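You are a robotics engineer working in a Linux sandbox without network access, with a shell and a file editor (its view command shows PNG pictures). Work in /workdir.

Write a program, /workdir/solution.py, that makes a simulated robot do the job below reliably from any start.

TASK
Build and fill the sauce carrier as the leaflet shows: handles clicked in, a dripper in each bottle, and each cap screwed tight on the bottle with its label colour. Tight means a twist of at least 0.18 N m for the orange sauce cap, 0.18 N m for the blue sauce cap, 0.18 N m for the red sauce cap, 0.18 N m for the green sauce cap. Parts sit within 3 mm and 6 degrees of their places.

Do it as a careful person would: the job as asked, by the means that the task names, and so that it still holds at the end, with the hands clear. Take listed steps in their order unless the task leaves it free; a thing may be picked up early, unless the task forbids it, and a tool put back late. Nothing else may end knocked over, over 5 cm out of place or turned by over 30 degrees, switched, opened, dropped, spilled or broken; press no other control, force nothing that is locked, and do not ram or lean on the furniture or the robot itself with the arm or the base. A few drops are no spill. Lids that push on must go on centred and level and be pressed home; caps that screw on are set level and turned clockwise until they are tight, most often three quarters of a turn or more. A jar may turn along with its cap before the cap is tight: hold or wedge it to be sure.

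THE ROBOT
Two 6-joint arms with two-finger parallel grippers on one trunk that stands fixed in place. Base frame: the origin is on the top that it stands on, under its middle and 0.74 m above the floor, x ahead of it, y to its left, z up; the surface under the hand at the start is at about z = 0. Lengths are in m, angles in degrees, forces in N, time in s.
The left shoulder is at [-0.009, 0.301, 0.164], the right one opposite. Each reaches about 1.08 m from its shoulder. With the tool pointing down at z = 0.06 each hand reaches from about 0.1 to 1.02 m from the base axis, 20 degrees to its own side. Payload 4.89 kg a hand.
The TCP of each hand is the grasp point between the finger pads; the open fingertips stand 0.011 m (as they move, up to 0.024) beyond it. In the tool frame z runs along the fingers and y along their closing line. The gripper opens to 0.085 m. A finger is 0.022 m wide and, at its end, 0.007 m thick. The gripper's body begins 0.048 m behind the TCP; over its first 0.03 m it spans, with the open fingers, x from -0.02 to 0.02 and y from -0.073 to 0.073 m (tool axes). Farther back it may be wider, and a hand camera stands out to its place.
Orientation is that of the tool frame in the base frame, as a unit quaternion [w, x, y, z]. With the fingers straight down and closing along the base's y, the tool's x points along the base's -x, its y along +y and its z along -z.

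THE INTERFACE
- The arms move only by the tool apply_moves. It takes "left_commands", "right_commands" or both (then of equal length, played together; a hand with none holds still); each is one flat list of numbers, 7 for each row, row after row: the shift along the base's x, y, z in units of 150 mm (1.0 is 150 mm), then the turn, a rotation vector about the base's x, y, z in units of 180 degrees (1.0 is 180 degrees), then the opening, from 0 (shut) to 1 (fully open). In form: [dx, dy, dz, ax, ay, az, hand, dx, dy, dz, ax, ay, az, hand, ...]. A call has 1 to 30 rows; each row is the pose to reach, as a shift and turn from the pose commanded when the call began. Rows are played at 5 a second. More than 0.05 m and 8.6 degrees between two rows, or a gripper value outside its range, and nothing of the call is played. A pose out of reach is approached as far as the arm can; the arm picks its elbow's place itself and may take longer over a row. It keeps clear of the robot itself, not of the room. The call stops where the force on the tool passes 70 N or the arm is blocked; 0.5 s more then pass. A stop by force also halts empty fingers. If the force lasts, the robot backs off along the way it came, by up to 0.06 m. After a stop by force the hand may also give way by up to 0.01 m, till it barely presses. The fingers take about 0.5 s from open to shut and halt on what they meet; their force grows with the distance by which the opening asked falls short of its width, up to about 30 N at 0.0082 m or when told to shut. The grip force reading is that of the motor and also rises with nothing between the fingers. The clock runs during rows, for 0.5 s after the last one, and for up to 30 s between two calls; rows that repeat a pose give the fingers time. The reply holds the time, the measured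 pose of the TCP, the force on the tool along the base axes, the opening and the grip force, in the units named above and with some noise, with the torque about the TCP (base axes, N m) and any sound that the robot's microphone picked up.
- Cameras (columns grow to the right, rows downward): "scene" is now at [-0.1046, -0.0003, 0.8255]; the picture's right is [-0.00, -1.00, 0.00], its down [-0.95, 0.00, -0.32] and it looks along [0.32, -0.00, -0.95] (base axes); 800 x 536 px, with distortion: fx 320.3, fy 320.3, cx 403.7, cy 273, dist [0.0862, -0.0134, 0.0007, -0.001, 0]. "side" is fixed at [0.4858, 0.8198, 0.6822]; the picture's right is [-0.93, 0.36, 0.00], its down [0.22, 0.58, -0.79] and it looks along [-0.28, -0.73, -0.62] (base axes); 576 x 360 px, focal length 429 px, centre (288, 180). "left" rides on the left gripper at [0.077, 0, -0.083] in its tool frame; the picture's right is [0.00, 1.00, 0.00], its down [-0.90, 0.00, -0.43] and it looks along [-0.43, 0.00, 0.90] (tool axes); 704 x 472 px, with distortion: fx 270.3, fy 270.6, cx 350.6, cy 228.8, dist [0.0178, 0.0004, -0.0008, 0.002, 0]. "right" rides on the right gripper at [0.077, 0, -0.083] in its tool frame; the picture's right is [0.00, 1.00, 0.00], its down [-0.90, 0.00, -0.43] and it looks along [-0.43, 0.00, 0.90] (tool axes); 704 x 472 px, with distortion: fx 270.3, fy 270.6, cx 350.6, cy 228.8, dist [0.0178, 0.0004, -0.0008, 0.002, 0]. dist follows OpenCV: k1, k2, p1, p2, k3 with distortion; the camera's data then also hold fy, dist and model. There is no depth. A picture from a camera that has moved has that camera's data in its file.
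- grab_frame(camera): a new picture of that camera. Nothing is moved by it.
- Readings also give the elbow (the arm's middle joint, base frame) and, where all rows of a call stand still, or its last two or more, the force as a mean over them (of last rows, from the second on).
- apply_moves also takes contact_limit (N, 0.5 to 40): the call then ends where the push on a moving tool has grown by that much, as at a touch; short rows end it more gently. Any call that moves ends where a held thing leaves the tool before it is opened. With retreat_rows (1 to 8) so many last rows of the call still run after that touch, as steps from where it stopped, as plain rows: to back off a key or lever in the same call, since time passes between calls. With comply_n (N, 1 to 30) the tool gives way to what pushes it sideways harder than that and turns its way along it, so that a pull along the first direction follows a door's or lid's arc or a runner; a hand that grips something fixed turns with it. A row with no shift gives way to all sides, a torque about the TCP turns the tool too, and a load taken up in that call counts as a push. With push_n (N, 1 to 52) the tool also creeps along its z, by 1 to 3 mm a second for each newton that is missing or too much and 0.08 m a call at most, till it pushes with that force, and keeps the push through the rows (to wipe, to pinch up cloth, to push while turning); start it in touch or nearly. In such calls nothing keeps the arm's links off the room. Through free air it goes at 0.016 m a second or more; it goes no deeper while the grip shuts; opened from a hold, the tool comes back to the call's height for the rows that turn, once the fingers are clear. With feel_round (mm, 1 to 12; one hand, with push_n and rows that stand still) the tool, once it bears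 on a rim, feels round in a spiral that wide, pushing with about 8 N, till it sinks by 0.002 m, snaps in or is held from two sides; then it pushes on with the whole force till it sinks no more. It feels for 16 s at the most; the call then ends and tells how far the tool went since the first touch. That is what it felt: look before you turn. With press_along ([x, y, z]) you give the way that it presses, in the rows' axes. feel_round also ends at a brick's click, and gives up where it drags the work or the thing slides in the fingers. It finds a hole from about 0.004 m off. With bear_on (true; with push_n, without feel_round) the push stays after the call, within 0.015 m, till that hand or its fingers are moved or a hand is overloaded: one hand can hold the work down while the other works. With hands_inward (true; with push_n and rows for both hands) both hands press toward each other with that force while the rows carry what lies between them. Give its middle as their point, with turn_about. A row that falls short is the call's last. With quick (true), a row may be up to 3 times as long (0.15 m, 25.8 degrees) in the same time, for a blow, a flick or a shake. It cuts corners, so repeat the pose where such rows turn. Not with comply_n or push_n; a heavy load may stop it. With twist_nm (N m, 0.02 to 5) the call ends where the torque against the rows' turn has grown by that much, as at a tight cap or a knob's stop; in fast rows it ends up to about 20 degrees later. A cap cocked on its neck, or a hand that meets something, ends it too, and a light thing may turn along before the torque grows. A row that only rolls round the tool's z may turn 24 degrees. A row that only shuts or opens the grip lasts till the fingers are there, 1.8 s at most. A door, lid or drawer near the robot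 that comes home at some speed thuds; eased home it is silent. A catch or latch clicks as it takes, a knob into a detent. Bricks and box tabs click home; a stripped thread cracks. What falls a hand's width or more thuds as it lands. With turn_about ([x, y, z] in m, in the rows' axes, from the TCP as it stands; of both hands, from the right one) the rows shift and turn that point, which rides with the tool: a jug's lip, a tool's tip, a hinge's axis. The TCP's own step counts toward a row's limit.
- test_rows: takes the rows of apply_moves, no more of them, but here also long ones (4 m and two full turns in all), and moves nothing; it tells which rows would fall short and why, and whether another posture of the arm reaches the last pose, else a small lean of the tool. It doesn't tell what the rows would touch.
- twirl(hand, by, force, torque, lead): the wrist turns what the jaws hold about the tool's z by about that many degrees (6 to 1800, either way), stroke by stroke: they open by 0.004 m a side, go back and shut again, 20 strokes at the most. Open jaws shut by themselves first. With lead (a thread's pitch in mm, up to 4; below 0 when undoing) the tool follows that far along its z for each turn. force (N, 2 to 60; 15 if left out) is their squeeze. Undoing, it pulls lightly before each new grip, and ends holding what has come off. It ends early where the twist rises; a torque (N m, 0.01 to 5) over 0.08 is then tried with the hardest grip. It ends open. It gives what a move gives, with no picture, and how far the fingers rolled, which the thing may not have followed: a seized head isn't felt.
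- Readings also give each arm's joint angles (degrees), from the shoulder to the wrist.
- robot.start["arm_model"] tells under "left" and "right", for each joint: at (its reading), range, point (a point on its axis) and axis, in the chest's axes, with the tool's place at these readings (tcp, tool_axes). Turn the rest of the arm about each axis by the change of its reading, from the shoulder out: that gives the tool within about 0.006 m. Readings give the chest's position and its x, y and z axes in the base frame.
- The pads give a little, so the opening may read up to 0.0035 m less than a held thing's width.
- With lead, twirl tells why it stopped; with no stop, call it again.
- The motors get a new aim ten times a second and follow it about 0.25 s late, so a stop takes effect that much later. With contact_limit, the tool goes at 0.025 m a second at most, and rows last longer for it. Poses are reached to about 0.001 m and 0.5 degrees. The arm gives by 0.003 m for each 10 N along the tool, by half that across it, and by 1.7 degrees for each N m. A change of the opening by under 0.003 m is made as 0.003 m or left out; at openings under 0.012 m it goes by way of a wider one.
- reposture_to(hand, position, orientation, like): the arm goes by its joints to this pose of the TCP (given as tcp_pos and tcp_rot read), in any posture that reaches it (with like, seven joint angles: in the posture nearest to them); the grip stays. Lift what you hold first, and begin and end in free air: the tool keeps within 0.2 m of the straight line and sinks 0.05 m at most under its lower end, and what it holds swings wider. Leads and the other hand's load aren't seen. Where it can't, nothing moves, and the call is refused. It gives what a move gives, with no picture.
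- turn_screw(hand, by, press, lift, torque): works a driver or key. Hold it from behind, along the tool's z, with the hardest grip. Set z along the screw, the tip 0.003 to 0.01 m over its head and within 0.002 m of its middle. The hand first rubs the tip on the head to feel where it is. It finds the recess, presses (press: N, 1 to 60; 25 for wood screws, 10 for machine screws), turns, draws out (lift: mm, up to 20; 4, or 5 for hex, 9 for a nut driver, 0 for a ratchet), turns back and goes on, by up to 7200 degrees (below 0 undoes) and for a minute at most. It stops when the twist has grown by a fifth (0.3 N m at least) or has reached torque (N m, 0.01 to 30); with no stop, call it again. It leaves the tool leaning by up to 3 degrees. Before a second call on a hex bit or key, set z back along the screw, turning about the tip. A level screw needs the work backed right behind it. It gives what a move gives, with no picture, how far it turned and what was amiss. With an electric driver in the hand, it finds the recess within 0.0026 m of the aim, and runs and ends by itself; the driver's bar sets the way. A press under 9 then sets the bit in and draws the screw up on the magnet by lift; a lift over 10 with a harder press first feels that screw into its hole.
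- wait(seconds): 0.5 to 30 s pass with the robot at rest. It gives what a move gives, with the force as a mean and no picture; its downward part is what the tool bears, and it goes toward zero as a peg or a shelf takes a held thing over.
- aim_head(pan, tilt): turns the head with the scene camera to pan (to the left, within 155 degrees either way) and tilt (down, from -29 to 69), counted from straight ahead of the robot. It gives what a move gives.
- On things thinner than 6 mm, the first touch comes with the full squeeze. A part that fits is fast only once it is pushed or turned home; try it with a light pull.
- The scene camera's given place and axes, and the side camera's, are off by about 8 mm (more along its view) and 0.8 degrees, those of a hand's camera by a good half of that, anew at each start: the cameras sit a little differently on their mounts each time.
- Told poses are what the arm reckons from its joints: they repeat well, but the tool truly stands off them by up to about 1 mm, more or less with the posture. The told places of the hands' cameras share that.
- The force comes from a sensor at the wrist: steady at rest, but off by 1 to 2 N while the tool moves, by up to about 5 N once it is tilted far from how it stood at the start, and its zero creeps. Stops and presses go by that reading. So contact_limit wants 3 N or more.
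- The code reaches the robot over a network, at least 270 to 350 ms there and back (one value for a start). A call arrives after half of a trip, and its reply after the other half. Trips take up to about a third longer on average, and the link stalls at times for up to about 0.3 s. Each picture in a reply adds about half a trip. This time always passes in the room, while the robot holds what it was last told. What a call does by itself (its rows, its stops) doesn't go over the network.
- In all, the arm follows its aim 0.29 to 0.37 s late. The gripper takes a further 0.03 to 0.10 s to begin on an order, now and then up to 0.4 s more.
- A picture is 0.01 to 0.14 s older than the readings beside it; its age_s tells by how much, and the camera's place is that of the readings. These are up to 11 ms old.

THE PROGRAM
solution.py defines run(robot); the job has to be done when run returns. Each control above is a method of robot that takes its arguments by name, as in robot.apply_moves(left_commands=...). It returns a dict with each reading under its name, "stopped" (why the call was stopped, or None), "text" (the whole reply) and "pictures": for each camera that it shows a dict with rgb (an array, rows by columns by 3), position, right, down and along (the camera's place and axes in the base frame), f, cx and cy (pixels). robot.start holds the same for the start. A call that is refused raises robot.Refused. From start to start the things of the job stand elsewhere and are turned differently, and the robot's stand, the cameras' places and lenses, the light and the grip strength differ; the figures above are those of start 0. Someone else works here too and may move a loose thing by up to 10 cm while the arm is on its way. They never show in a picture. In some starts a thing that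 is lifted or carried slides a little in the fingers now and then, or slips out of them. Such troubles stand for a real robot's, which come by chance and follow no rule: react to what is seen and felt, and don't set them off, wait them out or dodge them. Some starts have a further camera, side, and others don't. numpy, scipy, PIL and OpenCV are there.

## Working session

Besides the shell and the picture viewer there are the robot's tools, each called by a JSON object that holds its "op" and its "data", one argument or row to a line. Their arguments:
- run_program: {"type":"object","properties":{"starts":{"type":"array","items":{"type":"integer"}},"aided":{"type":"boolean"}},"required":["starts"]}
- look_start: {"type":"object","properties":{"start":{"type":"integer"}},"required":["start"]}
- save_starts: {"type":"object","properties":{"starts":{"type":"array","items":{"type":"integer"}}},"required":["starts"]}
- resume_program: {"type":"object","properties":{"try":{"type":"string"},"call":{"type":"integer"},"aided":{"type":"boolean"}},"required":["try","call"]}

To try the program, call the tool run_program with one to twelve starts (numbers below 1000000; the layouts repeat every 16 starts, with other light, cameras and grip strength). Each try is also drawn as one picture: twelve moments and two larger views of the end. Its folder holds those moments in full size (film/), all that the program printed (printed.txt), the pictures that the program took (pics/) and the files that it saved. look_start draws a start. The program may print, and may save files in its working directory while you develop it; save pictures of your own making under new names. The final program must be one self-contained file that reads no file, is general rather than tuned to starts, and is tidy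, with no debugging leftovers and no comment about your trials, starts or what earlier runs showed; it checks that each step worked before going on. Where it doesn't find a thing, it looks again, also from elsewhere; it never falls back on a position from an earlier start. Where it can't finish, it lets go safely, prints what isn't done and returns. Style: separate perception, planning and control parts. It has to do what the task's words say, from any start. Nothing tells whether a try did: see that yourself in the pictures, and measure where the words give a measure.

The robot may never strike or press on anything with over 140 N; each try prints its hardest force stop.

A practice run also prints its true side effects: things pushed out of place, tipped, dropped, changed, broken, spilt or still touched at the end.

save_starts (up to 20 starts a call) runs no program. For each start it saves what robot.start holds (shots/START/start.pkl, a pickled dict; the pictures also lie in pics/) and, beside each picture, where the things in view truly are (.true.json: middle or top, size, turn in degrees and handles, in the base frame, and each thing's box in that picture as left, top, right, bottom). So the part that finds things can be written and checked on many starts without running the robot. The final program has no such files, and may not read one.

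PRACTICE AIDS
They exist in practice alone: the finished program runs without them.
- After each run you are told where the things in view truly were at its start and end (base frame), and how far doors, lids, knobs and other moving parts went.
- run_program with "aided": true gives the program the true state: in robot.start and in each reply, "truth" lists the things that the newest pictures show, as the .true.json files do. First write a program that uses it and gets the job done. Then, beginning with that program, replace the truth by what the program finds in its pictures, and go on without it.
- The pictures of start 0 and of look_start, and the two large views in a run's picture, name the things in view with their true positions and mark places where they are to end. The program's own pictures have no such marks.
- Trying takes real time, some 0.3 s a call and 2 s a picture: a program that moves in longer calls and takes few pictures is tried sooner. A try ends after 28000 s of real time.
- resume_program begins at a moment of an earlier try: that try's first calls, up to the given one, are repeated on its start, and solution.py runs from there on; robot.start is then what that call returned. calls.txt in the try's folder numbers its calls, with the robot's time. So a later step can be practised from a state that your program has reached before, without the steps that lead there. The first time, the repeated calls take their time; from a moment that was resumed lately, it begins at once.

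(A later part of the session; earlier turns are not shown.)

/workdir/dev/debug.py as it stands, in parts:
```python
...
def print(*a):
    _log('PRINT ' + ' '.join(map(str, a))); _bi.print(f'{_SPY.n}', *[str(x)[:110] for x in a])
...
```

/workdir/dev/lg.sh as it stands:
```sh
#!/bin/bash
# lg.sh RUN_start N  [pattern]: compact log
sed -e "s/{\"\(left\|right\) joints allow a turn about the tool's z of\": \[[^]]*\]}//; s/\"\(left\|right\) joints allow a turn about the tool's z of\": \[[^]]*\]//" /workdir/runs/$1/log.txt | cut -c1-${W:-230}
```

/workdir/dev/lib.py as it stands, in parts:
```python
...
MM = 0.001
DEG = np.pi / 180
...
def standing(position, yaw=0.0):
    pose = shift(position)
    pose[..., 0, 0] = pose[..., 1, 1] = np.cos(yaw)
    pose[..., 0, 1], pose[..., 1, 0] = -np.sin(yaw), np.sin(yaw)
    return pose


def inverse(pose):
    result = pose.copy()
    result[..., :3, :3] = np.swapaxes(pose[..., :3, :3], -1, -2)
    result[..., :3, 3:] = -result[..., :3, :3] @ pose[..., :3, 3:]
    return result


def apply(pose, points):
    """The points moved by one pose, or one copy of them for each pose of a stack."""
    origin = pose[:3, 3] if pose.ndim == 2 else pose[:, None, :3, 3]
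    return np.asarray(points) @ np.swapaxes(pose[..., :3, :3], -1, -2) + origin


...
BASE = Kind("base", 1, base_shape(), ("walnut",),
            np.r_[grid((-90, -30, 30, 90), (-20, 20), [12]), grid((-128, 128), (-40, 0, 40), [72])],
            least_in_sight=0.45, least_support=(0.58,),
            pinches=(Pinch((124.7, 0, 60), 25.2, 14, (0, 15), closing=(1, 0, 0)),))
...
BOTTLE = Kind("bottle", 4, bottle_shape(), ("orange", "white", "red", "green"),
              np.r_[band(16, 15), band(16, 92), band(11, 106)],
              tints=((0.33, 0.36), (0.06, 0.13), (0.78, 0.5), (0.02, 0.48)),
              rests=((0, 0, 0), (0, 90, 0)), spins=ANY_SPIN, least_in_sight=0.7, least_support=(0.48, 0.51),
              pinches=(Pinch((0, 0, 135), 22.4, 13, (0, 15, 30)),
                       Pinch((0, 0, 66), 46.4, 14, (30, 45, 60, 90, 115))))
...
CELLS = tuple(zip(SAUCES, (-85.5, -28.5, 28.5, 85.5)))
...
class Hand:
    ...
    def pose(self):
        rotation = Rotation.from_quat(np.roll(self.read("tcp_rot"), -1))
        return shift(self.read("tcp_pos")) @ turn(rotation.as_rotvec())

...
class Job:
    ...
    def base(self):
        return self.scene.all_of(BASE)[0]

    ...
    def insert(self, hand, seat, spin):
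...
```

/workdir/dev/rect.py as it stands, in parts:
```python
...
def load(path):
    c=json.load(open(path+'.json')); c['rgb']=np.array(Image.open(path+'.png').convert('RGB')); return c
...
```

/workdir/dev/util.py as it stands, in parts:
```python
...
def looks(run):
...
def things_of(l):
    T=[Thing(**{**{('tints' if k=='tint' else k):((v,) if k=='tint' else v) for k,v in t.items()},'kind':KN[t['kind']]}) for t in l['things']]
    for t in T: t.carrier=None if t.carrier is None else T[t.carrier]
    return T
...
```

```bash
cd /workdir && cat dev/sub.py dev/lc.sh && cat dev/t_plan.py && cat dev/util.py | head -120
```

```text
def sub(path, old, new, count=1):
    path=path if '/' in path else __import__('glob').glob(f'/workdir/src/{path}_*.py')[0]
    s=open(path).read(); assert old in s, (path, old[:70]); open(path,'w').write(s.replace(old,new,count))
def between(path, a, b, new):
    """replace from marker a up to (not including) marker b; b=None -> end"""
    path=path if '/' in path else __import__('glob').glob(f'/workdir/src/{path}_*.py')[0]
    s=open(path).read(); i=s.index(a); j=len(s) if b is None else s.index(b,i+1); open(path,'w').write(s[:i]+new+s[j:])
#!/bin/bash
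# lc.sh RUN_startS FROM TO : very compact log
W=400 /workdir/dev/lg.sh $1 | grep -v "  route ->\|update cpu[0-9.]* $\| n1  p" | awk -v a=$2 -v b=$3 '($1>=a && $1<=b)' | sed -e "s/{'stopped': 'stopped in row \([0-9]*\).*/STOP\1/; s/{'contact_limit': [0-9]*}/cl/; s/ cpu[0-9.]*//; s/  */ /g" | cut -d' ' -f1,3- | cut -c1-${C:-170}
from util import *
Y0=[0,.15,.6,.15,0,.15,.55,.15,.25,.55,.5,.15,.35,.15,.15,.25]
def true_scene(s):
    S=Scene(); x0=0 if s in (0,2,4,10) else .05; y0=Y0[s]
    truth=json.load(open(f'/workdir/shots/{s}/pics/000_scene.true.json'))
    truth=truth if isinstance(truth,list) else truth['things']
    S.things=true_things(truth)+[Thing(LEAFLET,shift([.455+x0,y0,0])),Thing(BLUE_TRAY,shift([.285+x0,y0+.3,0])),Thing(WHITE_TRAY,shift([.285+x0,y0-.285,0]))]
    for t in S.things:
        if getattr(t,'tilt',0)>5:
            yaw={0:134,2:-101,4:18}[s]*DEG
            t.pose=standing(np.r_[t.middle[:2],S.floor_at(t.middle[None])],yaw)@t.kind.resting_poses[1]
    bc={0:(.191,-.316,.004),2:(.18,.215,.004),3:(.225,-.17,.004),8:(.112,.017,0),9:(.217,.228,.004),14:(.141,-.137,0)}.get(s,(.14,y0-.33 if y0<.4 else 0.02,0))
    S.things.append(Thing(CAP,shift(bc),sauce='blue'))
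    return S
if __name__=='__main__':
  for s in map(int,sys.argv[1:]):
    S=true_scene(s); L={'left':Linkage([.06,.42,.164]),'right':Linkage([.06,-.42,.164])}
    Q={k:np.array([0,.36,.42,0,0,0.]) for k in L}; P=Planner(S,L,Q.get); base=S.all_of(BASE)[0]; t00=time.time()
    ok=P.can_finish_on(base.pose); print('start',s,'can finish',ok,round(time.time()-t00,1),end=' ')
    if not ok:
        tr=P.base_shift(base); print(tr and (tr.side,difference(tr.goal,base.pose)/U),round(time.time()-t00,1),end='')
        if tr: base.pose=tr.goal
    print(); out=[]
    def go(side,pose,w,load=np.zeros((0,3))):
        Q[OTHER[side]]=P.parking(OTHER[side]); q=L[side].postures(pose[None])[0]
        r=P.room(side).route(Q[side],q,w,load); Q[side]=q; return 'X' if r is None else len(r)
    for step in LEAFLET_STEPS:
        todo=P.in_order(step,base)
        while todo:
            t0=time.time()
            for seat,t in ((seat,t) for seat in todo for t in S.things if seat.takes(t)):
                goal=seat.pose_on(base.pose); tr=P.transfer(t,goal,seat.depth*MM+HOVER)
                if tr: break
            else: out.append(f'!!NO PLAN {[str(x) for x in todo]}'); break
            a=go(tr.side,backed_off(t.pose@tr.grip,STAND_OFF),tr.pinch.width*MM+FINGER_PLAY); Q[tr.side]=L[tr.side].postures(raised(t.pose@tr.grip,LIFT)[None])[0]
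            t.state=HELD; direct=tr.goal is goal
            b=go(tr.side,raised(tr.goal@tr.spin@tr.grip,seat.depth*MM+HOVER if direct else LIFT),tr.pinch.width*MM,apply(inverse(tr.grip),t.kind.shape.corners[::max(1,len(t.kind.shape.corners)//50)]))
            t.pose=tr.goal@tr.spin; t.state=FITTED if direct else LOOSE; Q[tr.side]=L[tr.side].postures(backed_off(t.pose@tr.grip,STAND_OFF)[None])[0]
            if direct: todo.remove(seat)
            lean=np.arccos(np.clip(-tr.grip[2,2],-1,1))/DEG
            out.append(f"{seat.sauce[:1]}{seat.kind.name[:2]}:{tr.side[0].upper()}{'' if lean<1 else round(lean)}{'' if direct else '>RELAY'+str(tr.goal[:2,3])}({a}{b})")
    print('  ',' '.join(out),round(time.time()-t00))
import pickle, numpy as np, sys, time, glob
sys.path.insert(0,'/workdir/dev')
from lib import *
from rect import rect, sheet
np.set_printoptions(precision=2,suppress=True,linewidth=200)
U=np.r_[[MM]*3,[DEG]*3]
def dataset(s,tags=('survey',),run='014'):
    truth,log=pickle.load(open(f'/workdir/runs/{run}_start{s}/views.pkl','rb'))
    M={side:measure_mount([Picture(l[2]) for l in [l for l in log if l[1]==side][1:3]]) for side in ('left','right')}
    V=[View(Picture(l[2]),l[3][l[1]][0]@M[l[1]],[(hand_shape(.085),l[3][l[1]][0])]) for l in log if l[0] in tags]
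    return truth,V
def rv(v,o,u,w,ur,vr,s,grid=10,gamma=1): return rect({'rgb':v.picture.rgb},o,u,w,ur,vr,s,grid,gamma,v.project)
def dimfit(obs, groups, spread=1.2):
    """obs: (view, shape, pose); groups: name -> f(points mm)-> displacement per mm"""
    A=[];ms=[]
    for v,sh,P in obs:
        m=EdgeMatch(v,sh,P,1.6)
        J=np.stack([np.sum((v.project(apply(P,m.points+f(m.points*1000)*1e-4))-m.pixels)*m.normals,1)*10 for f in groups.values()],1)
        A.append(J); ms.append(m)
    x=np.zeros(len(groups))
    for it in range(12):
        N=np.eye(len(x))*.5; g=-x*.5
        for J,m in zip(A,ms):
            m.spread=spread*(1.6 if it<5 else 1); gap,sup=m.pull(J@x); w=m.weights*sup/(sup+.3)
            N+=J.T@(J*w[:,None]); g+=J.T@(gap*w)
        x+=np.linalg.solve(N,g)
    sd=np.sqrt(np.diag(np.linalg.inv(N)))
    print('  '.join(f'{k}:{a:+.2f}({s:.2f})' for k,a,s in zip(groups,x,sd)))
def coord(ax,val,cond=lambda p:True):
    def f(p):
        d=np.zeros_like(p); v=np.abs(p[:,ax]) if ax<2 else p[:,ax]
        d[:,ax]=(np.abs(v-val)<1e-3)*cond(p)*(np.sign(p[:,ax]) if ax<2 else 1); return d
    return f
def overlay(v,items,sc=2,crop=None,gamma=.7):
    im=cv2.resize((255*(v.picture.rgb/255)**gamma).astype(np.uint8),None,fx=sc,fy=sc,interpolation=cv2.INTER_CUBIC)
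    for sh,P in items:
        m=EdgeMatch(v,sh,P,1); gap,sup=m.pull()
        for (x,y),s in zip((m.pixels+.5)*sc-.5,sup):
            c=(0,255,0) if s>.25 else (255,0,255)
            if sc>=2: cv2.circle(im,(int(round(x*16)),int(round(y*16))),12,c,-1,cv2.LINE_AA,4)
            else: im[int(round(y)),int(round(x))]=c
    if crop: im=im[int(crop[1]*sc):int(crop[3]*sc),int(crop[0]*sc):int(crop[2]*sc)]
    return im
import json
from PIL import Image
MOUNTS=pickle.load(open('/workdir/dev/mounts.pkl','rb'))
def pic3(run,name,width=None):
    f=glob.glob(f'/workdir/runs/{run}_start3/pics/{name}_*.json')[0]; c=json.load(open(f)); c['rgb']=np.array(Image.open(f[:-4]+'png').convert('RGB'))
    side='left' if 'left' in f else 'right'
    T=shift(-np.array({'left':[1.23,-.43,-.25],'right':[.36,-.19,-.08]}[side])*MM)@told_camera_pose(c)@inverse(NOMINAL_MOUNT)
    v=View(Picture(c),T@MOUNTS[3,side],[(hand_shape(width),T)] if width is not None else []); v.tool=T; return v
def true_things(truth,caps=True):
    out=[]
    for t in truth:
        n=t['name']; k=[K for w,K in(('base',BASE),('slat',SLAT),('divider',DIVIDER),('handle',HANDLE),('bottle',BOTTLE),('dripper',DRIPPER),(' cap',CAP)) if w in n]
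        if not k: continue
        k=k[0]; c=[c for w,c in(('comeback','orange'),('ranch','blue'),('pepper','red'),('green','green'),('orange','orange'),('blue','blue'),('red ','red')) if w in n]
        P=standing(t['centre'],t['yaw']*DEG)@shift(-k.shape.middle)
        th=Thing(k,P,sauce=c[0] if c else ''); th.tilt=t.get('tilt',0); out.append(th)
    b=[t for t in out if t.kind is BOTTLE and t.sauce=='green']
    if caps and b:
        for dx,c in((-.07,'green'),(0,'orange'),(.07,'red')):
            th=Thing(CAP,shift([dx,.075,0])@b[0].pose,sauce=c); th.tilt=0; out.append(th)
    return out

def told_camera_pose(picture):
    pose = shift(picture["position"])
    pose[:3, :3] = Rotation.from_matrix(np.c_[picture["right"], picture["down"], picture["along"]]).as_matrix()
    return pose

def looks(run):
    out=[]; f=open(f'/workdir/runs/{run}/looks.pkl','rb')
    while True:
        try: out.append(pickle.load(f))
        except EOFError: break
    files=sorted(glob.glob(f'/workdir/runs/{run}/pics/*.json'))
    metas=[(x,json.load(open(x))) for x in files]
    for l in out:
        c=[x for x,m in metas if l['side'] in x.split('/')[-1] and np.allclose(m['position'],l['frame']['position'],atol=1e-6) and np.allclose(m['along'],l['frame']['along'],atol=1e-6)]
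        l['file']=c[0][:-4]+'png' if c else None
    return out
KN={k.name:k for k in KINDS+(LEAFLET,)}
def things_of(l):
    T=[Thing(**{**{('tints' if k=='tint' else k):((v,) if k=='tint' else v) for k,v in t.items()},'kind':KN[t['kind']]}) for t in l['things']]
    for t in T: t.carrier=None if t.carrier is None else T[t.carrier]
    return T
def view_of(l):
    fr=dict(l['frame']); fr['rgb']=np.array(Image.open(l['file']).convert('RGB')); h=l['hands'][l['side']]
    screens=[(shape_of(CAMERA_POLE),np.eye(4))]
    for side,a in l['hands'].items():
        L=Linkage(a['shoulder']); c=L.capsules(L.postures(a['pose'][None]))[0]
        screens+=[(shape_of(c[:3] if side==l['side'] else c),np.eye(4)),(hand_shape(a['width']),a['pose'])]
    return View(Picture(fr,h.get('gains',(1,1,1))),h['pose']@h['mount'],tuple(screens))
def save(name,*ims,cols=None):
    h=max(i.shape[0] for i in ims); w=max(i.shape[1] for i in ims); cols=cols or len(ims); rows=(len(ims)+cols-1)//cols
    W=np.zeros((h*rows,w*cols,3),np.uint8)
    for k,i in enumerate(ims): W[k//cols*h:k//cols*h+i.shape[0],k%cols*w:k%cols*w+i.shape[1]]=i
    Image.fromarray(W).save(f'/workdir/pics/{name}.png')
_LC={}
def look(run,n):
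    if run not in _LC: _LC[run]=looks(run)
    return next(l for l in _LC[run] if l['n']==n)
def planner_of(l):
    sc=Scene(); sc.things=things_of(l); L={a:Linkage(h['shoulder']) for a,h in l['hands'].items()}
    post={a:L[a].postures(h['pose'][None])[0] for a,h in l['hands'].items()}
    P=Planner(sc,L,lambda a:post[a]); P.post=post; return sc,P
```

```bash
cd /workdir && grep -n "centre\|closeup\|PRINT" runs/022_start36/log.txt | awk -F'[: ]' '$2>=440 && $2<=505' | cut -c1-220; echo; grep -n "centre\|closeup\|PRINT" runs/022_start47/log.txt | awk -F'[: ]' '$2>=412 && $2<=475' | cut -c1-220
```

```text
710:450 975   closeup True <orange cap [323.9 -33.  140. ] y0.5 up1.00 fitted> moved[2.66 1.81 0.  ] sup0.74 cpu0.1
711:450 975   closeup True < base [248.    9.8   0. ] y150.3 up1.00 loose> moved[-0.26 -0.28 -0.13] sup0.78 true-est[ 1.   0.2 -0. ] yaw150.0 tilt0 cpu0.9
733:468 1002   closeup True <orange cap [320.4 -32.7 140. ] y0.5 up1.00 fitted> moved[-3.52  0.29  0.  ] sup0.72 cpu0.1
734:468 1002   closeup True < base [247.8   9.8   0. ] y150.4 up1.00 loose> moved[-0.14 -0.08  0.09] sup0.81 true-est[ 1.2  0.2 -0. ] yaw150.0 tilt0 cpu0.9
749:482 1025 PRINT Setback: the bottle does not stay in the middle of its cell.
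751:482 1025 centre orange cap(-85.5, 0, 146)
757:484 1027   closeup True <orange cap [321.1 -30.2 140. ] y0.5 up1.00 fitted> moved[0.69 2.44 0.  ] sup0.73 cpu0.1
758:484 1027   closeup True < base [248.4  10.1   0. ] y150.4 up1.00 loose> moved[ 0.6   0.35 -0.01] sup0.79 true-est[ 0.6 -0.1 -0. ] yaw150.0 tilt0 cpu1.0
776:498 1049   closeup True <orange cap [322.7 -31.  140. ] y0.5 up1.00 fitted> moved[ 1.66 -0.8   0.  ] sup0.74 cpu0.1
777:498 1049   closeup True < base [248.3  10.2   0. ] y150.4 up1.00 loose> moved[-0.17  0.05 -0.01] sup0.78 true-est[ 0.7 -0.2 -0. ] yaw150.0 tilt0 cpu1.0
792:505 1082   closeup True <blue cap [ 175.1 -334.6    4. ] y0.0 up1.00 loose> moved[-0.65  1.32  0.  ] sup0.81 cpu0.1

663:421 887   closeup True <blue cap [246.5 195.7 140. ] y5.7 up1.00 fitted> moved[-1.36 -0.13  0.  ] sup0.77 cpu0.1
664:421 887   closeup True < base [274.8 189.    0. ] y-9.4 up1.00 loose> moved[-0.1  -0.51 -0.14] sup0.78 true-est[ 1.2  2.  -0. ] yaw-10.0 tilt0 cpu0.9
686:439 914   closeup True <blue cap [244.7 193.3 140. ] y5.7 up1.00 fitted> moved[-1.86 -2.36  0.  ] sup0.82 cpu0.1
687:439 914   closeup True < base [275.3 189.1   0. ] y-9.3 up1.00 loose> moved[0.46 0.1  0.05] sup0.79 true-est[ 0.7  1.9 -0. ] yaw-10.0 tilt0 cpu1.0
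703:454 938 PRINT Setback: the bottle does not stay in the middle of its cell.
705:454 938 centre blue cap(-28.5, 0, 146)
711:456 940   closeup True <blue cap [246.7 193.9 140. ] y5.7 up1.00 fitted> moved[2.06 0.51 0.  ] sup0.81 cpu0.1
712:456 940   closeup True < base [274.5 189.3   0. ] y-9.4 up1.00 loose> moved[-0.73  0.18 -0.05] sup0.79 true-est[ 1.5  1.7 -0. ] yaw-10.0 tilt0 cpu1.1
720:458 947   closeup True <red cap [438.9 -36.1   4. ] y0.0 up1.00 loose> moved[-0.1  -1.12  0.  ] sup0.76 true-est[-68.9   1.1   0. ] yaw-90.0 tilt0 cpu0.1
737:469 965   closeup True <red bottle [304.1 184.3  12. ] y50.7 up1.00 fitted> moved[ 0.57 -1.08  0.  ] sup0.61 true-est[-0.1  1.7  0. ] yaw-53.0 tilt0 cpu0.1
```

```bash
cd /workdir && C=150 dev/lc.sh 022_start36 432 498; sed -n '/^class Scene/,$p' src/e_finding.py | sed -n '/def measure/,$p' | head -80
```

```text
432 mv r n9 {'push_n': 51, 'bear_on': True} p[321.7 -34.8 193.5] w0.0 F[ 5.6 -0.2 50. ] T[-0.26 -0.06 0.23] 
433 mv r n9 {'push_n': 51, 'bear_on': True} p[320.9 -35.2 193.4] w0.0 F[ 2.9 -3.4 52.1] T[-0.25 0.11 0.3 ] 
434 mv r n5 p[320.7 -34.7 194.3] w0.0 F[0.6 0. 1.1] T[-0.04 -0.02 0.01] 
435 mv r n5 p[322.2 -34.6 263.4] w0.0 F[ 0. 0.2 -0.2] T[-0.07 -0.01 0.01] 
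435 centre orange cap(-85.5, 0, 146)
435 stand_before right <orange cap [321. -34.2 140. ] y0.5 up1.00 fitted> [ 0. -0. 36.] 0.0437
435 route [0.67 0.45 0.34 0.02 0.02 0.34] [ 0.68 0.45 0.32 0. -0. 2.88] 0.0437 []
436 mv r n21 p[321. -34.6 245.9] w44.1 F[0.1 0.3 0.6] T[-0.07 0.02 0. ] 
437 closeup True <orange cap [321.2 -34.8 140. ] y0.5 up1.00 fitted> moved[ 0.21 -0.59 0. ] sup0.77
437 closeup True < base [248.2 10.1 0. ] y150.5 up1.00 loose> moved[ 0.41 0.64 -0.03] sup0.79 true-est[ 0.8 -0.1 -0. ] yaw150.0 tilt0
438 mv r n3 p[321.3 -34.3 216. ] w44.1 F[0.1 0.7 0.7] T[-0.13 0.01 0.01] 
439 mv r n10 cl p[321. -34.8 176. ] w44.1 F[0.4 0.6 0.4] T[-0.12 0.05 0.01] 
440 mv r n2 p[320.8 -34.9 176.3] w29.2 F[0. 0.4 1.3] T[-0.14 0.06 0.02] 
441 mv r n2 p[321.1 -35. 179.4] w29.2 F[ 0.4 0.6 -3.3] T[-0.12 0.05 0. ] 
446 mv r n7 cl p[322.9 -32.6 176.5] w29.2 F[ 0.1 0. -2.5] T[-0.05 0.02 0.01] STOP5
447 mv r n2 p[323. -32.6 176.6] w43.3 F[ 0.1 0.2 -0.3] T[-0.07 0.02 0. ] 
448 mv r n5 p[322.2 -32.4 246.6] w43.3 F[ 0.5 0.4 -0.7] T[-0.09 0.05 0. ] 
448 stand_before right <orange cap [321.2 -34.8 140. ] y0.5 up1.00 fitted> [ 0. -0. 36.] 0.0437
448 route [ 0.69 0.45 0.32 -0. -0. 2.88] [ 0.68 0.45 0.32 0. -0. 2.88] 0.0437 []
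449 mv r n2 p[321.7 -34.9 245.4] w43.3 F[0.2 0.6 0.1] T[-0.11 0.03 -0.01] 
450 closeup True <orange cap [323.9 -33. 140. ] y0.5 up1.00 fitted> moved[2.66 1.81 0. ] sup0.74
450 closeup True < base [248. 9.8 0. ] y150.3 up1.00 loose> moved[-0.26 -0.28 -0.13] sup0.78 true-est[ 1. 0.2 -0. ] yaw150.0 tilt0
451 mv r n3 p[323.3 -33.1 216.1] w43.3 F[0.4 0.7 0.8] T[-0.13 0.07 0.01] 
452 mv r n10 cl p[324.4 -32.8 176.1] w43.3 F[0.5 0.5 0.4] T[-0.08 0.07 0.01] 
457 mv r n2 p[323.5 -32.7 176.6] w29.2 F[0.1 0.3 0.6] T[-0.15 0.06 0.01] 
458 mv r n2 p[324.1 -32.8 178.6] w29.2 F[ 0.7 0.3 -3.3] T[-0.08 0.09 0. ] 
464 mv r n7 cl p[321.9 -32.1 176.7] w29.2 F[0. 0.2 0.3] T[-0.11 0.06 0.01] STOP6
465 mv r n2 p[321.8 -32.1 176.6] w43.3 F[ 0.5 0.5 -0.3] T[-0.09 0.07 0.02] 
466 mv r n5 p[321.9 -32.2 246.3] w43.3 F[ 0.4 0.2 -0.5] T[-0.06 0.05 0. ] 
466 stand_before right <orange cap [323.9 -33. 140. ] y0.5 up1.00 fitted> [ 0. -0. 36.] 0.0437
466 route [0.69 0.45 0.32 0. 0. 2.87] [ 0.68 0.45 0.32 0. -0. 2.88] 0.0437 []
467 mv r n2 p[324. -33.1 246.1] w43.3 F[ 0. 0.6 -0.4] T[-0.12 -0.01 0.02] 
468 closeup True <orange cap [320.4 -32.7 140. ] y0.5 up1.00 fitted> moved[-3.52 0.29 0. ] sup0.72
468 closeup True < base [247.8 9.8 0. ] y150.4 up1.00 loose> moved[-0.14 -0.08 0.09] sup0.81 true-est[ 1.2 0.2 -0. ] yaw150.0 tilt0
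469 mv r n3 p[320.8 -32.3 216.1] w43.3 F[0.3 0.6 0.4] T[-0.11 0.05 0.01] 
470 mv r n10 cl p[320.2 -32.9 176.4] w43.3 F[ 0.3 0.6 -0.1] T[-0.13 0.03 0.03] 
475 mv r n2 p[320. -32.8 176.2] w29.2 F[0.1 0.6 0.7] T[-0.11 0.06 0.03] 
476 mv r n2 p[320. -32.9 178.4] w29.2 F[ 0.5 0.3 -3. ] T[-0.1 0.06 0. ] 
480 mv r n7 cl p[322.2 -31.8 176.7] w29.2 F[ 0.6 0.3 -2.6] T[-0.11 0.06 0.01] STOP6
481 mv r n2 p[322.3 -32.7 176.9] w43.3 F[0.1 0.4 0.2] T[-0.11 0.02 0.01] 
482 mv r n5 p[322.8 -32.8 246.7] w43.3 F[ 0.2 0.7 -0.1] T[-0.13 0.03 0. ] 
482 PRINT Setback: the bottle does not stay in the middle of its cell.
482 recover 
482 centre orange cap(-85.5, 0, 146)
482 stand_before right <orange cap [320.4 -32.7 140. ] y0.5 up1.00 fitted> [ 0. -0. 36.] 0.0437
482 route [ 0.68 0.45 0.32 -0. 0.01 2.88] [ 0.69 0.45 0.32 0. -0. 2.88] 0.0437 []
483 mv r n2 p[320.7 -32.7 246.5] w43.3 F[0.5 0.1 0. ] T[-0.05 0.07 0.01] 
484 closeup True <orange cap [321.1 -30.2 140. ] y0.5 up1.00 fitted> moved[0.69 2.44 0. ] sup0.73
484 closeup True < base [248.4 10.1 0. ] y150.4 up1.00 loose> moved[ 0.6 0.35 -0.01] sup0.79 true-est[ 0.6 -0.1 -0. ] yaw150.0 tilt0
485 mv r n3 p[320.6 -30.4 215.1] w43.3 F[0.3 0.7 0.2] T[-0.14 0.05 0.02] 
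486 mv r n9 cl p[321.3 -30.3 176. ] w43.3 F[0.6 0.5 0.8] T[-0.1 0.09 0.01] 
487 mv r n2 p[321.2 -30.3 176.3] w29.2 F[-0.2 0.8 1.7] T[-0.18 0.04 0.01] 
488 mv r n2 p[321.1 -30.5 178.6] w29.2 F[ 0.6 0.3 -2.7] T[-0.07 0.1 0. ] 
494 mv r n7 cl p[323.3 -32.3 176.6] w29.2 F[ 0.8 0.5 -2.9] T[-0.1 0.12 0.01] STOP5
495 mv r n2 p[323.3 -32.3 176.7] w43.3 F[ 0.5 0.2 -0.3] T[-0.07 0.06 0.01] 
496 mv r n5 p[322.6 -33. 246.7] w43.3 F[ 0.4 0.5 -0.5] T[-0.11 0.06 -0.01] 
496 stand_before right <orange cap [321.1 -30.2 140. ] y0.5 up1.00 fitted> [ 0. -0. 36.] 0.0437
496 route [ 0.68 0.45 0.32 -0. 0. 2.88] [ 0.69 0.45 0.32 0. -0. 2.88] 0.0437 []
497 mv r n2 p[321.1 -29.5 246.5] w43.3 F[ 0.5 0.2 -0.4] T[-0.07 0.06 0. ] 
498 closeup True <orange cap [322.7 -31. 140. ] y0.5 up1.00 fitted> moved[ 1.66 -0.8 0. ] sup0.74
498 closeup True < base [248.3 10.2 0. ] y150.4 up1.00 loose> moved[-0.17 0.05 -0.01] sup0.78 true-est[ 0.7 -0.2 -0. ] yaw150.0 tilt0
498 find base cap
498 pick_up <blue cap [ 175.7 -335.9 4. ] y0.0 up1.00 loose> T(left w29.7 lean15 c1.61)
498 stand_before left <blue cap [ 175.7 -335.9 4. ] y0.0 up1.00 loose> [ 3.5 2. 35.1] 0.0437
498 route [ 0.7 0.45 0.32 0. -0.01 2.87] [-2.62 0.36 0.42 0. 0. 0. ] 0.0437 []
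    def measure(self, view, thing):
        """Corrects a thing's pose from a close look. False if it is not there.

        Parts that sit snugly in a carrier have many edges that look alike, so they and the
        carrier are first fitted as one.
        """
        whole = thing.carrier if thing.carrier and thing.kind.sockets else thing
        group = [whole] + [rider for rider in self.riders_of(whole) if rider.kind.sockets and not rider.doubted]
        views = [view.past(self.besides(member)) for member in group]
        fits = [fit_together(views, group, shift(offset), 4 * MM, (2.5, 1.4, 0.8))
                for offset in np.r_[[0 * Z], circle(4) * 3 * MM]]
        support, motion = max(fits, key=lambda fit: fit[0] - 10 * length(apply(fit[1], thing.middle) - thing.middle))
        own_support, own_pose = self._fit_alone(view, thing, motion)
        if support < CLOSE_SUPPORT if thing is whole else own_support < RIDER_SUPPORT:
            thing.doubted = thing.state == LOOSE and not self.riders_of(thing)
            return False
        self.move(whole, motion @ whole.pose)
        self.move(thing, own_pose)
        thing.doubted = False
        return True

    def refer_to(self, view, carrier):
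        """Measures a carrier anew, leaving the things that stand loosely in it where they were seen."""
        loose = [(rider, rider.pose) for rider in self.riders_of(carrier) if not rider.kind.sockets]
        self.measure(view, carrier)
        for rider, pose in loose:
            self.move(rider, pose)

    def disbelieve(self, thing):
        """Notes that the fingers found nothing where this thing was seen."""
        self.phantoms.append(Thing(thing.kind, thing.pose))
        thing.doubted = True

    def _fit_alone(self, view, thing, motion):
        """The support and the pose of a thing in its likeliest stance, after about this motion."""
        view, fits = view.past(self.besides(thing)), []
        for leaning, stance in enumerate(stances(thing.pose, thing.carrier)):
            sigma, spreads, doubt = (MM, (2, 1.2, 0.8), 0.06) if leaning else (0.5 * MM, (1.2, 0.8), 0)
            support, own_motion = fit_together([view], [Thing(thing.kind, stance)], motion, sigma, spreads)
            fits.append((support - doubt, support, own_motion @ stance))
        return max(fits, key=lambda fit: fit[0])[1:]

    def _seek(self, view, kind, widen):
        lost = [thing for thing in self.all_of(kind) if thing.doubted]
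        for socket, tray in itertools.product(self.sockets_for(kind), self.all_of(kind.tray)):
            if any(length((thing.middle - socket[:3, 3])[:2]) < 0.04 for thing in lost):
                self._seek_in_socket(view, kind, stances(socket, tray), tray)
            elif len(self.all_of(kind)) < kind.count or widen:
                self._seek_in_socket(view, kind, [socket], tray)
        if widen or lost or not kind.sockets:
            for middle, radius in self.haunts(kind):
                self._search(view, kind, (middle, radius + widen), THOROUGH_SEARCH)
        if kind.tray is None:
            self._search(view, kind, (view.eye, kind.sight), THOROUGH_SEARCH if widen else QUICK_SEARCH)
        if not self.missing(*TRAYS) and not self.all_of(LEAFLET):
            corners = np.vstack([tray.corners for tray in self.all_of(*TRAYS)])
            behind_trays = [corners[:, 0].max() + 0.015, (corners[:, 1].min() + corners[:, 1].max()) / 2, 0]
            self.things.append(Thing(LEAFLET, shift(behind_trays)))

    def _seek_in_socket(self, view, kind, poses, tray):
        for pose in poses:
            seen = sighting(view.past(self.besides()), kind, pose, expected=True)
            if seen and length(seen.pose[:3, 3] - pose[:3, 3]) < 5 * MM:
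                seen.pose, seen.carrier = poses[0], tray
                self._add(seen)
                return

    def _search(self, view, kind, area, effort):
        floor_at = self.floor_at if kind in PARTS else lambda places: np.zeros(len(places))
        found = {thing.sauce for thing in self.sure_of(kind)}
        palettes = [([colour for colour, sauce in zip(kind.colours, SAUCES) if sauce not in found], effort)]
        palettes += [([colour], effort / 5) for colour, sauce in zip(kind.colours, SAUCES) if sauce in found]
        for rest, (colours, trials) in itertools.product(kind.resting_poses, palettes):
            if not self.missing(kind):
                return
            clear_view = view.past(self.besides())
            poses = likely_poses(clear_view, kind, colours, rest, area, floor_at, trials)
            seen = []
            for spot in distinct(poses, [kind.shape.middle], 0.02, kind.count + 2):
                nearby = poses[length(apply(poses - spot, [kind.shape.middle])[:, 0]) <= 0.02]
```

```bash
cd /workdir && cat > dev/final_off.py <<'E'
from util import *
for d in sorted(glob.glob(f'/workdir/runs/{sys.argv[1]}_start*')):
    f=open(d+'/looks.pkl','rb'); L=[]
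    while True:
        try: L.append(pickle.load(f))
        except EOFError: break
    last={}
    for l in L:
        T={t['name']:t for t in l['truth'] or []}
        b=[t for n,t in T.items() if 'base' in n]
        if not b: continue
        B=standing(b[0]['centre'],b[0]['yaw']*DEG)
        for n,t in T.items():
            if 'bottle' in n and t['centre'][2]>.08:
                p=apply(inverse(B),np.array(t['centre']))/MM
                x=min((-85.5,-28.5,28.5,85.5),key=lambda x:abs(x-p[0]))
                last[n]=(l['n'],p[0]-x,p[1])
    print(d[-7:],' '.join(f'({x:+.1f},{y:+.1f})' for n,x,y in last.values()),[v[0] for v in last.values()],L[-1]['n'])
E
cd dev; python final_off.py 022; python final_off.py 020; grep -m1 -o "tcp_rot.\{50\}" ../runs/022_start36/calls.txt; python - <<'E'
import sys; sys.path.insert(0,'/workdir/dev')
from util import *
s=pickle.load(open('/workdir/shots/3/start.pkl','rb')); print(s['left_tcp_rot'],s['left_tcp_pos'],s['left_joint angles'])
L=looks('022_start36')
print(L[50]['truth'][0])
for l in L:
    if 436<l['n']<500: print(l['n'], l['hands']['right']['pose'][:2,2]/DEG)
E
```

```text
start18 (-0.5,-1.5) (+0.5,-1.5) (+1.5,+0.5) (-1.5,+0.5) [729, 729, 729, 729] 729
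start20 (+0.1,-1.0) (+0.3,-0.2) (-0.3,+0.2) (+0.2,+0.1) [691, 691, 691, 691] 691
start32 (+1.2,+0.5) (+1.9,+0.9) (+3.1,-1.7) [338, 338, 338] 338
start34 (-0.5,+0.5) (-0.5,+0.5) (-0.5,+0.5) (+0.5,+0.5) [754, 754, 754, 754] 754
start36 (+0.4,-0.6) (+1.1,+1.5) (+2.9,-0.4) (-0.4,+0.6) [900, 900, 900, 900] 900
start38 (-0.2,+0.1) (+0.0,-0.3) (+0.3,-0.7) (+0.2,-0.1) [689, 689, 689, 689] 689
start40 (+1.3,+0.9) (+1.6,-0.0) (+0.5,-0.8) (+0.9,+1.1) [732, 732, 732, 732] 732
start41 (-2.6,-0.8) (-1.4,+0.1) (-0.2,+1.1) (+0.3,-0.1) [732, 732, 732, 732] 732
start44 (+0.2,-0.2) (+0.9,-1.2) (-0.1,+0.1) (+0.8,+0.0) [710, 710, 710, 710] 710
start47 (+0.2,-0.9) (-0.9,-1.2) (-0.2,-0.2) (-0.5,-2.0) [700, 700, 700, 700] 700
_start0 (-0.9,-0.3) (-2.6,-0.2) (-2.3,-0.7) (-1.2,-0.5) [810, 810, 810, 810] 810
start17  [] 348
start18 (-1.5,-1.5) (-1.5,+2.5) (+1.5,-0.5) (-2.5,+0.4) [552, 552, 552, 552] 552
start21 (+0.6,+0.6) (+0.1,-1.3) (-1.0,+0.9) (-1.9,-0.1) [664, 664, 664, 664] 664
start22  [] 173
start29 (+1.0,-0.7) (+0.6,-1.2) (+0.6,+0.5) (+0.2,+0.1) [719, 719, 719, 719] 719
start30 (-0.5,+1.1) (-0.6,+0.9) (-0.3,-0.5) (-0.4,-0.7) [633, 633, 633, 633] 633
start34  [] 273
start36 (+1.2,+3.6) (+0.2,+1.5) (+1.4,+1.7) (+0.4,+1.9) [768, 768, 768, 768] 768
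start67 (-0.9,+1.0) (+0.3,-0.1) (-1.2,+1.2) (+0.1,+1.1) [605, 605, 605, 605] 605
[0.0, 0.0, 1.0, 0.0] [0.5064, 0.2414, 0.2842] [5.6, -3.4, 0.0, 102.5, 99.0, 90.0, 5.6]
{'name': 'sauce carrier base', 'centre': [0.249, 0.01, 0.036], 'size': [0.274, 0.096, 0.072], 'yaw': 150.0, 'tilt': 0, 'foot_top_z': [0.0, 0.072]}
437 [-0.14  0.09]
450 [-0.34 -0.07]
468 [-0.34 -0.07]
484 [ 0.27 -0.18]
498 [ 0.18 -0.31]
```

```bash
cd /workdir && cat > dev/hist_off.py <<'E'
from util import *
for r in sys.argv[1:]:
    f=open(f'/workdir/runs/{r}/looks.pkl','rb'); L=[]
    while True:
        try: L.append(pickle.load(f))
        except EOFError: break
    prev=None
    for l in L:
        T={t['name']:t for t in l['truth'] or []}
        b=[t for n,t in T.items() if 'base' in n]
        if not b or len(l['parts_in'])<13: continue
        B=standing(b[0]['centre'],b[0]['yaw']*DEG); row={}
        for n,t in T.items():
            if 'bottle' in n and t['centre'][2]>.08:
                p=apply(inverse(B),np.array(t['centre']))/MM
                x=min((-85.5,-28.5,28.5,85.5),key=lambda x:abs(x-p[0])); row[x]=f'({p[0]-x:+.1f},{p[1]:+.1f})'
        th=things_of(l); base=[t for t in th if t.kind is BASE][0]; est=[]
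        for t in sorted([t for t in th if t.kind is BOTTLE],key=lambda t:apply(inverse(B),t.middle)[0]):
            x=dict(CELLS)[t.sauce]; e=B[:3,:3].T@(t.pose[:3,3]-apply(base.pose,np.array([x,0,12])*MM))/MM; est.append(f'({e[0]:+.1f},{e[1]:+.1f})')
        s=' '.join(row[k] for k in sorted(row))
        if s!=prev: print(l['n'],len(l['parts_in']),b[0]['centre'][:2],b[0]['yaw'],s,'| est',' '.join(est))
        prev=s
    print('end est',' '.join(est))
E
cd dev; python hist_off.py 022_start36 022_start41 020_start0
```

```text
383 13 [0.249, 0.01] 150.0 (+0.8,+0.7) (-0.7,+0.5) (-0.7,-0.1) (+0.5,+1.1) | est (-0.1,+1.6) (-0.8,+0.6) (-1.4,-0.7) (-0.5,+0.1)
409 14 [0.249, 0.01] 150.0 (+1.1,+2.1) (-0.7,+0.5) (-0.7,-0.1) (+0.5,+1.1) | est (-0.0,+1.6) (-0.8,+0.6) (-1.4,-0.7) (-0.5,+0.1)
437 14 [0.249, 0.01] 150.0 (+0.3,+1.6) (-0.7,+0.5) (-0.7,-0.1) (+0.5,+1.1) | est (-0.1,+0.7) (-0.9,-0.3) (-1.5,-1.6) (-0.6,-0.9)
450 14 [0.249, 0.01] 150.0 (-0.5,-1.1) (-0.7,+0.5) (-0.7,-0.1) (+0.5,+1.1) | est (-0.2,+3.1) (-0.8,+0.4) (-1.4,-0.8) (-0.6,-0.1)
468 14 [0.249, 0.01] 150.0 (+2.1,+0.4) (-0.7,+0.5) (-0.7,-0.1) (+0.5,+1.1) | est (-1.7,-0.4) (-0.9,+0.0) (-1.5,-1.1) (-0.7,-0.2)
484 14 [0.249, 0.01] 150.0 (+3.1,-1.4) (-0.7,+0.5) (-0.7,-0.1) (+0.5,+1.1) | est (+1.4,+1.1) (-1.0,-0.1) (-1.6,-1.3) (-0.8,-0.5)
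498 14 [0.249, 0.01] 150.0 (+0.9,-1.5) (-0.7,+0.5) (-0.7,-0.1) (+0.5,+1.1) | est (+2.4,-0.8) (-0.7,+0.5) (-1.3,-0.7) (-0.4,+0.1)
524 15 [0.249, 0.01] 150.0 (+0.9,-1.5) (+0.2,+1.0) (-0.7,-0.1) (+0.5,+1.1) | est (+0.4,-1.0) (+0.1,-0.5) (-1.4,-0.8) (-0.6,+0.1)
560 15 [0.249, 0.01] 150.0 (+0.0,-2.0) (+1.6,+0.6) (-0.7,-0.1) (-0.4,+0.6) | est (-1.4,-0.1) (-1.7,+0.3) (-3.2,-0.1) (-2.4,+0.6)
579 16 [0.249, 0.01] 150.0 (+0.0,-2.0) (+1.6,+0.6) (-0.6,-2.4) (-0.4,+0.6) | est (-1.3,-0.4) (-0.1,+0.8) (-1.0,-1.2) (-2.3,+0.3)
611 16 [0.25, 0.01] 150.0 (+0.9,-1.5) (+1.6,+0.6) (+2.3,-5.3) (+0.1,-0.2) | est (-1.2,-0.1) (-0.0,+1.2) (-0.9,-0.9) (-2.2,+0.7)
629 16 [0.25, 0.01] 150.0 (+0.9,-1.5) (+1.6,+0.6) (+2.9,-0.4) (+0.1,-0.2) | est (-0.8,+0.1) (+0.4,+1.6) (+0.5,-5.0) (-1.8,+1.4)
686 17 [0.25, 0.01] 150.0 (+0.9,-1.5) (+1.6,+0.6) (+2.9,-0.4) (-2.1,-0.4) | est (-0.3,+0.2) (+0.9,+1.8) (+2.0,+0.0) (-1.8,+0.8)
704 17 [0.25, 0.01] 150.0 (+0.9,-1.5) (+1.6,+0.6) (+2.9,-0.4) (+1.8,+0.8) | est (+0.5,+0.4) (+1.6,+2.0) (+2.8,+0.3) (-2.6,+0.3)
714 17 [0.25, 0.01] 150.0 (+0.9,-1.5) (+1.6,+0.6) (+2.9,-0.4) (-0.4,+0.6) | est (+0.4,+0.2) (+1.6,+2.0) (+2.7,+0.4) (+1.4,+1.6)
880 18 [0.25, 0.01] 150.0 (+0.4,-0.6) (+1.1,+1.5) (+2.9,-0.4) (-0.4,+0.6) | est (+0.7,+0.6) (+1.8,+2.2) (+3.0,+0.4) (-0.3,+0.9)
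end est (+0.7,+0.6) (+1.8,+2.2) (+3.0,+0.4) (-0.3,+0.9)
400 13 [0.339, 0.593] 4.0 (+0.1,-2.1) (-0.6,+0.0) (+0.6,-0.0) (-1.2,+1.1) | est (+0.2,-1.4) (-0.1,+0.2) (+0.2,-0.9) (-1.7,-0.6)
454 14 [0.339, 0.593] 4.0 (+1.1,-2.1) (+0.6,+3.0) (+0.6,-0.0) (-1.2,+1.1) | est (+0.7,-0.7) (+0.4,+0.5) (+0.7,-0.2) (-1.2,+0.1)
467 14 [0.339, 0.593] 4.0 (+1.1,-2.1) (-1.7,-1.9) (+0.6,-0.0) (-1.2,+1.1) | est (+0.7,-0.5) (+0.9,+3.7) (+0.7,+0.1) (-1.2,+0.4)
488 15 [0.339, 0.593] 4.0 (+1.1,-2.1) (-1.7,-1.9) (+1.6,-0.1) (-1.2,+1.1) | est (+0.8,-0.6) (-1.2,-0.7) (+1.9,+0.6) (-1.2,+0.6)
518 15 [0.339, 0.593] 4.0 (+1.2,-1.1) (-1.6,-0.9) (+1.7,+1.9) (-1.2,+1.1) | est (+0.9,-0.5) (-1.1,-0.7) (+2.0,+0.6) (-1.1,+0.6)
531 15 [0.34, 0.593] 4.0 (+0.2,-1.1) (-2.6,-0.8) (-1.4,+0.1) (-2.2,+1.2) | est (+0.4,-1.0) (-1.6,-1.2) (+1.5,+1.5) (-1.6,+0.2)
554 16 [0.34, 0.593] 4.0 (+0.2,-1.1) (-2.6,-0.8) (-1.4,+0.1) (-1.1,+3.1) | est (+0.4,-0.5) (-1.6,-0.7) (-0.3,+0.2) (-0.4,+1.3)
585 16 [0.34, 0.594] 4.0 (+0.1,-2.1) (-2.7,-1.8) (-1.4,+0.1) (-4.9,+5.4) | est (+0.4,-1.2) (-1.6,-1.3) (-0.4,-0.2) (-0.4,+1.1)
602 16 [0.34, 0.594] 4.0 (+0.1,-2.1) (-2.7,-1.8) (-1.4,+0.1) (-0.2,+1.1) | est (+0.2,-1.6) (-1.8,-1.8) (-0.5,-0.8) (-4.0,+5.3)
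628 17 [0.34, 0.594] 4.0 (+2.1,-3.2) (-2.7,-1.8) (-1.4,+0.1) (-0.2,+1.1) | est (+1.9,-0.2) (-1.7,-1.5) (-0.4,-0.5) (+0.4,+0.9)
660 17 [0.339, 0.594] 4.0 (+0.9,-5.1) (-1.6,-0.9) (-0.4,+0.0) (+0.8,+1.0) | est (+1.0,-0.1) (-2.5,-1.4) (-1.3,-0.3) (-0.5,+1.1)
673 17 [0.339, 0.594] 4.0 (+0.3,-0.1) (-1.6,-0.9) (-0.4,+0.0) (+0.8,+1.0) | est (-0.1,-4.6) (-2.7,-2.0) (-1.4,-0.9) (-0.6,+0.6)
713 18 [0.34, 0.594] 4.0 (+0.3,-0.1) (-2.6,-0.8) (-1.4,+0.1) (-0.2,+1.1) | est (+0.1,+0.1) (-2.5,-2.3) (-1.2,-1.1) (-0.4,+0.5)
end est (+0.1,+0.1) (-2.5,-2.3) (-1.2,-1.1) (-0.4,+0.5)
481 13 [0.231, -0.019] -48.0 (+2.0,-1.5) (+0.8,+0.7) (+0.5,+0.8) (-4.9,+2.8) | est (+1.7,-1.6) (+0.7,-0.2) (+0.3,+0.8) (-4.8,+3.3)
505 14 [0.231, -0.019] -48.0 (+0.6,-1.6) (+0.8,+0.7) (+0.5,+0.8) (-4.9,+2.8) | est (+1.5,-0.9) (+0.7,-0.2) (+0.3,+0.8) (-4.8,+3.3)
530 14 [0.231, -0.019] -48.0 (-1.6,+0.4) (+0.8,+0.7) (-0.3,+1.5) (-4.9,+2.8) | est (+1.7,-0.2) (+1.0,+0.3) (+0.5,+1.2) (-4.5,+3.6)
544 14 [0.231, -0.019] -48.0 (-0.2,+0.5) (+0.8,+0.7) (-0.3,+1.5) (-4.9,+2.8) | est (-2.0,-0.1) (+0.6,+0.3) (+0.2,+1.4) (-4.9,+4.0)
570 15 [0.231, -0.019] -48.0 (-0.2,+0.5) (-1.3,+1.3) (-0.3,+1.5) (-4.9,+2.8) | est (-0.4,+0.0) (+0.6,+1.1) (+0.8,+1.3) (-4.3,+3.9)
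595 15 [0.231, -0.019] -48.0 (-0.2,+0.5) (+1.5,+1.4) (+0.5,+0.8) (-4.9,+2.8) | est (+0.0,+0.2) (+1.0,+1.2) (+1.2,+1.3) (-3.8,+3.7)
610 15 [0.231, -0.019] -48.0 (-0.2,+0.5) (-1.2,-0.1) (+0.5,+0.8) (-4.9,+2.8) | est (+0.4,-0.1) (+1.6,+1.2) (+1.7,+1.0) (-3.4,+3.4)
634 16 [0.231, -0.019] -48.0 (-0.2,+0.5) (-1.2,-0.1) (+0.4,+2.2) (-4.9,+2.8) | est (+0.6,-0.2) (-0.9,-0.5) (+1.1,+0.6) (-3.3,+3.4)
659 16 [0.231, -0.02] -48.0 (-0.9,+1.1) (-2.0,+0.5) (+0.4,+2.2) (-4.9,+2.8) | est (+0.3,+0.8) (-1.1,+0.5) (+0.9,+1.5) (-3.5,+4.3)
672 16 [0.231, -0.02] -48.0 (-0.9,+1.1) (-2.0,+0.5) (-0.3,+1.5) (-4.9,+2.8) | est (-0.7,+0.3) (-2.2,+0.1) (+0.9,+2.4) (-4.5,+4.2)
681 16 [0.231, -0.02] -48.0 (-0.2,+0.5) (-2.0,+0.5) (-1.6,-0.0) (-4.9,+2.8) | est (+0.4,+0.2) (-1.1,-0.0) (+1.2,+1.5) (-3.5,+4.1)
732 17 [0.231, -0.02] -48.0 (-0.9,+1.1) (-2.0,+0.5) (-1.6,-0.0) (-4.9,+2.8) | est (-0.1,+0.2) (-1.6,-0.1) (-0.6,+0.0) (-4.4,+2.7)
748 17 [0.231, -0.02] -48.0 (-0.9,+1.1) (-2.0,+0.5) (-1.6,-0.0) (-0.5,+0.2) | est (-0.5,+0.2) (-2.0,-0.0) (-1.0,+0.2) (-4.3,+2.8)
788 18 [0.232, -0.02] -48.0 (-0.9,-0.3) (-2.6,-0.2) (-2.3,-0.7) (-1.2,-0.5) | est (-0.5,+0.3) (-2.0,+0.1) (-1.0,+0.4) (+0.1,+0.7)
end est (-0.5,+0.3) (-2.0,+0.2) (-1.0,+0.4) (+0.1,+0.7)
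```

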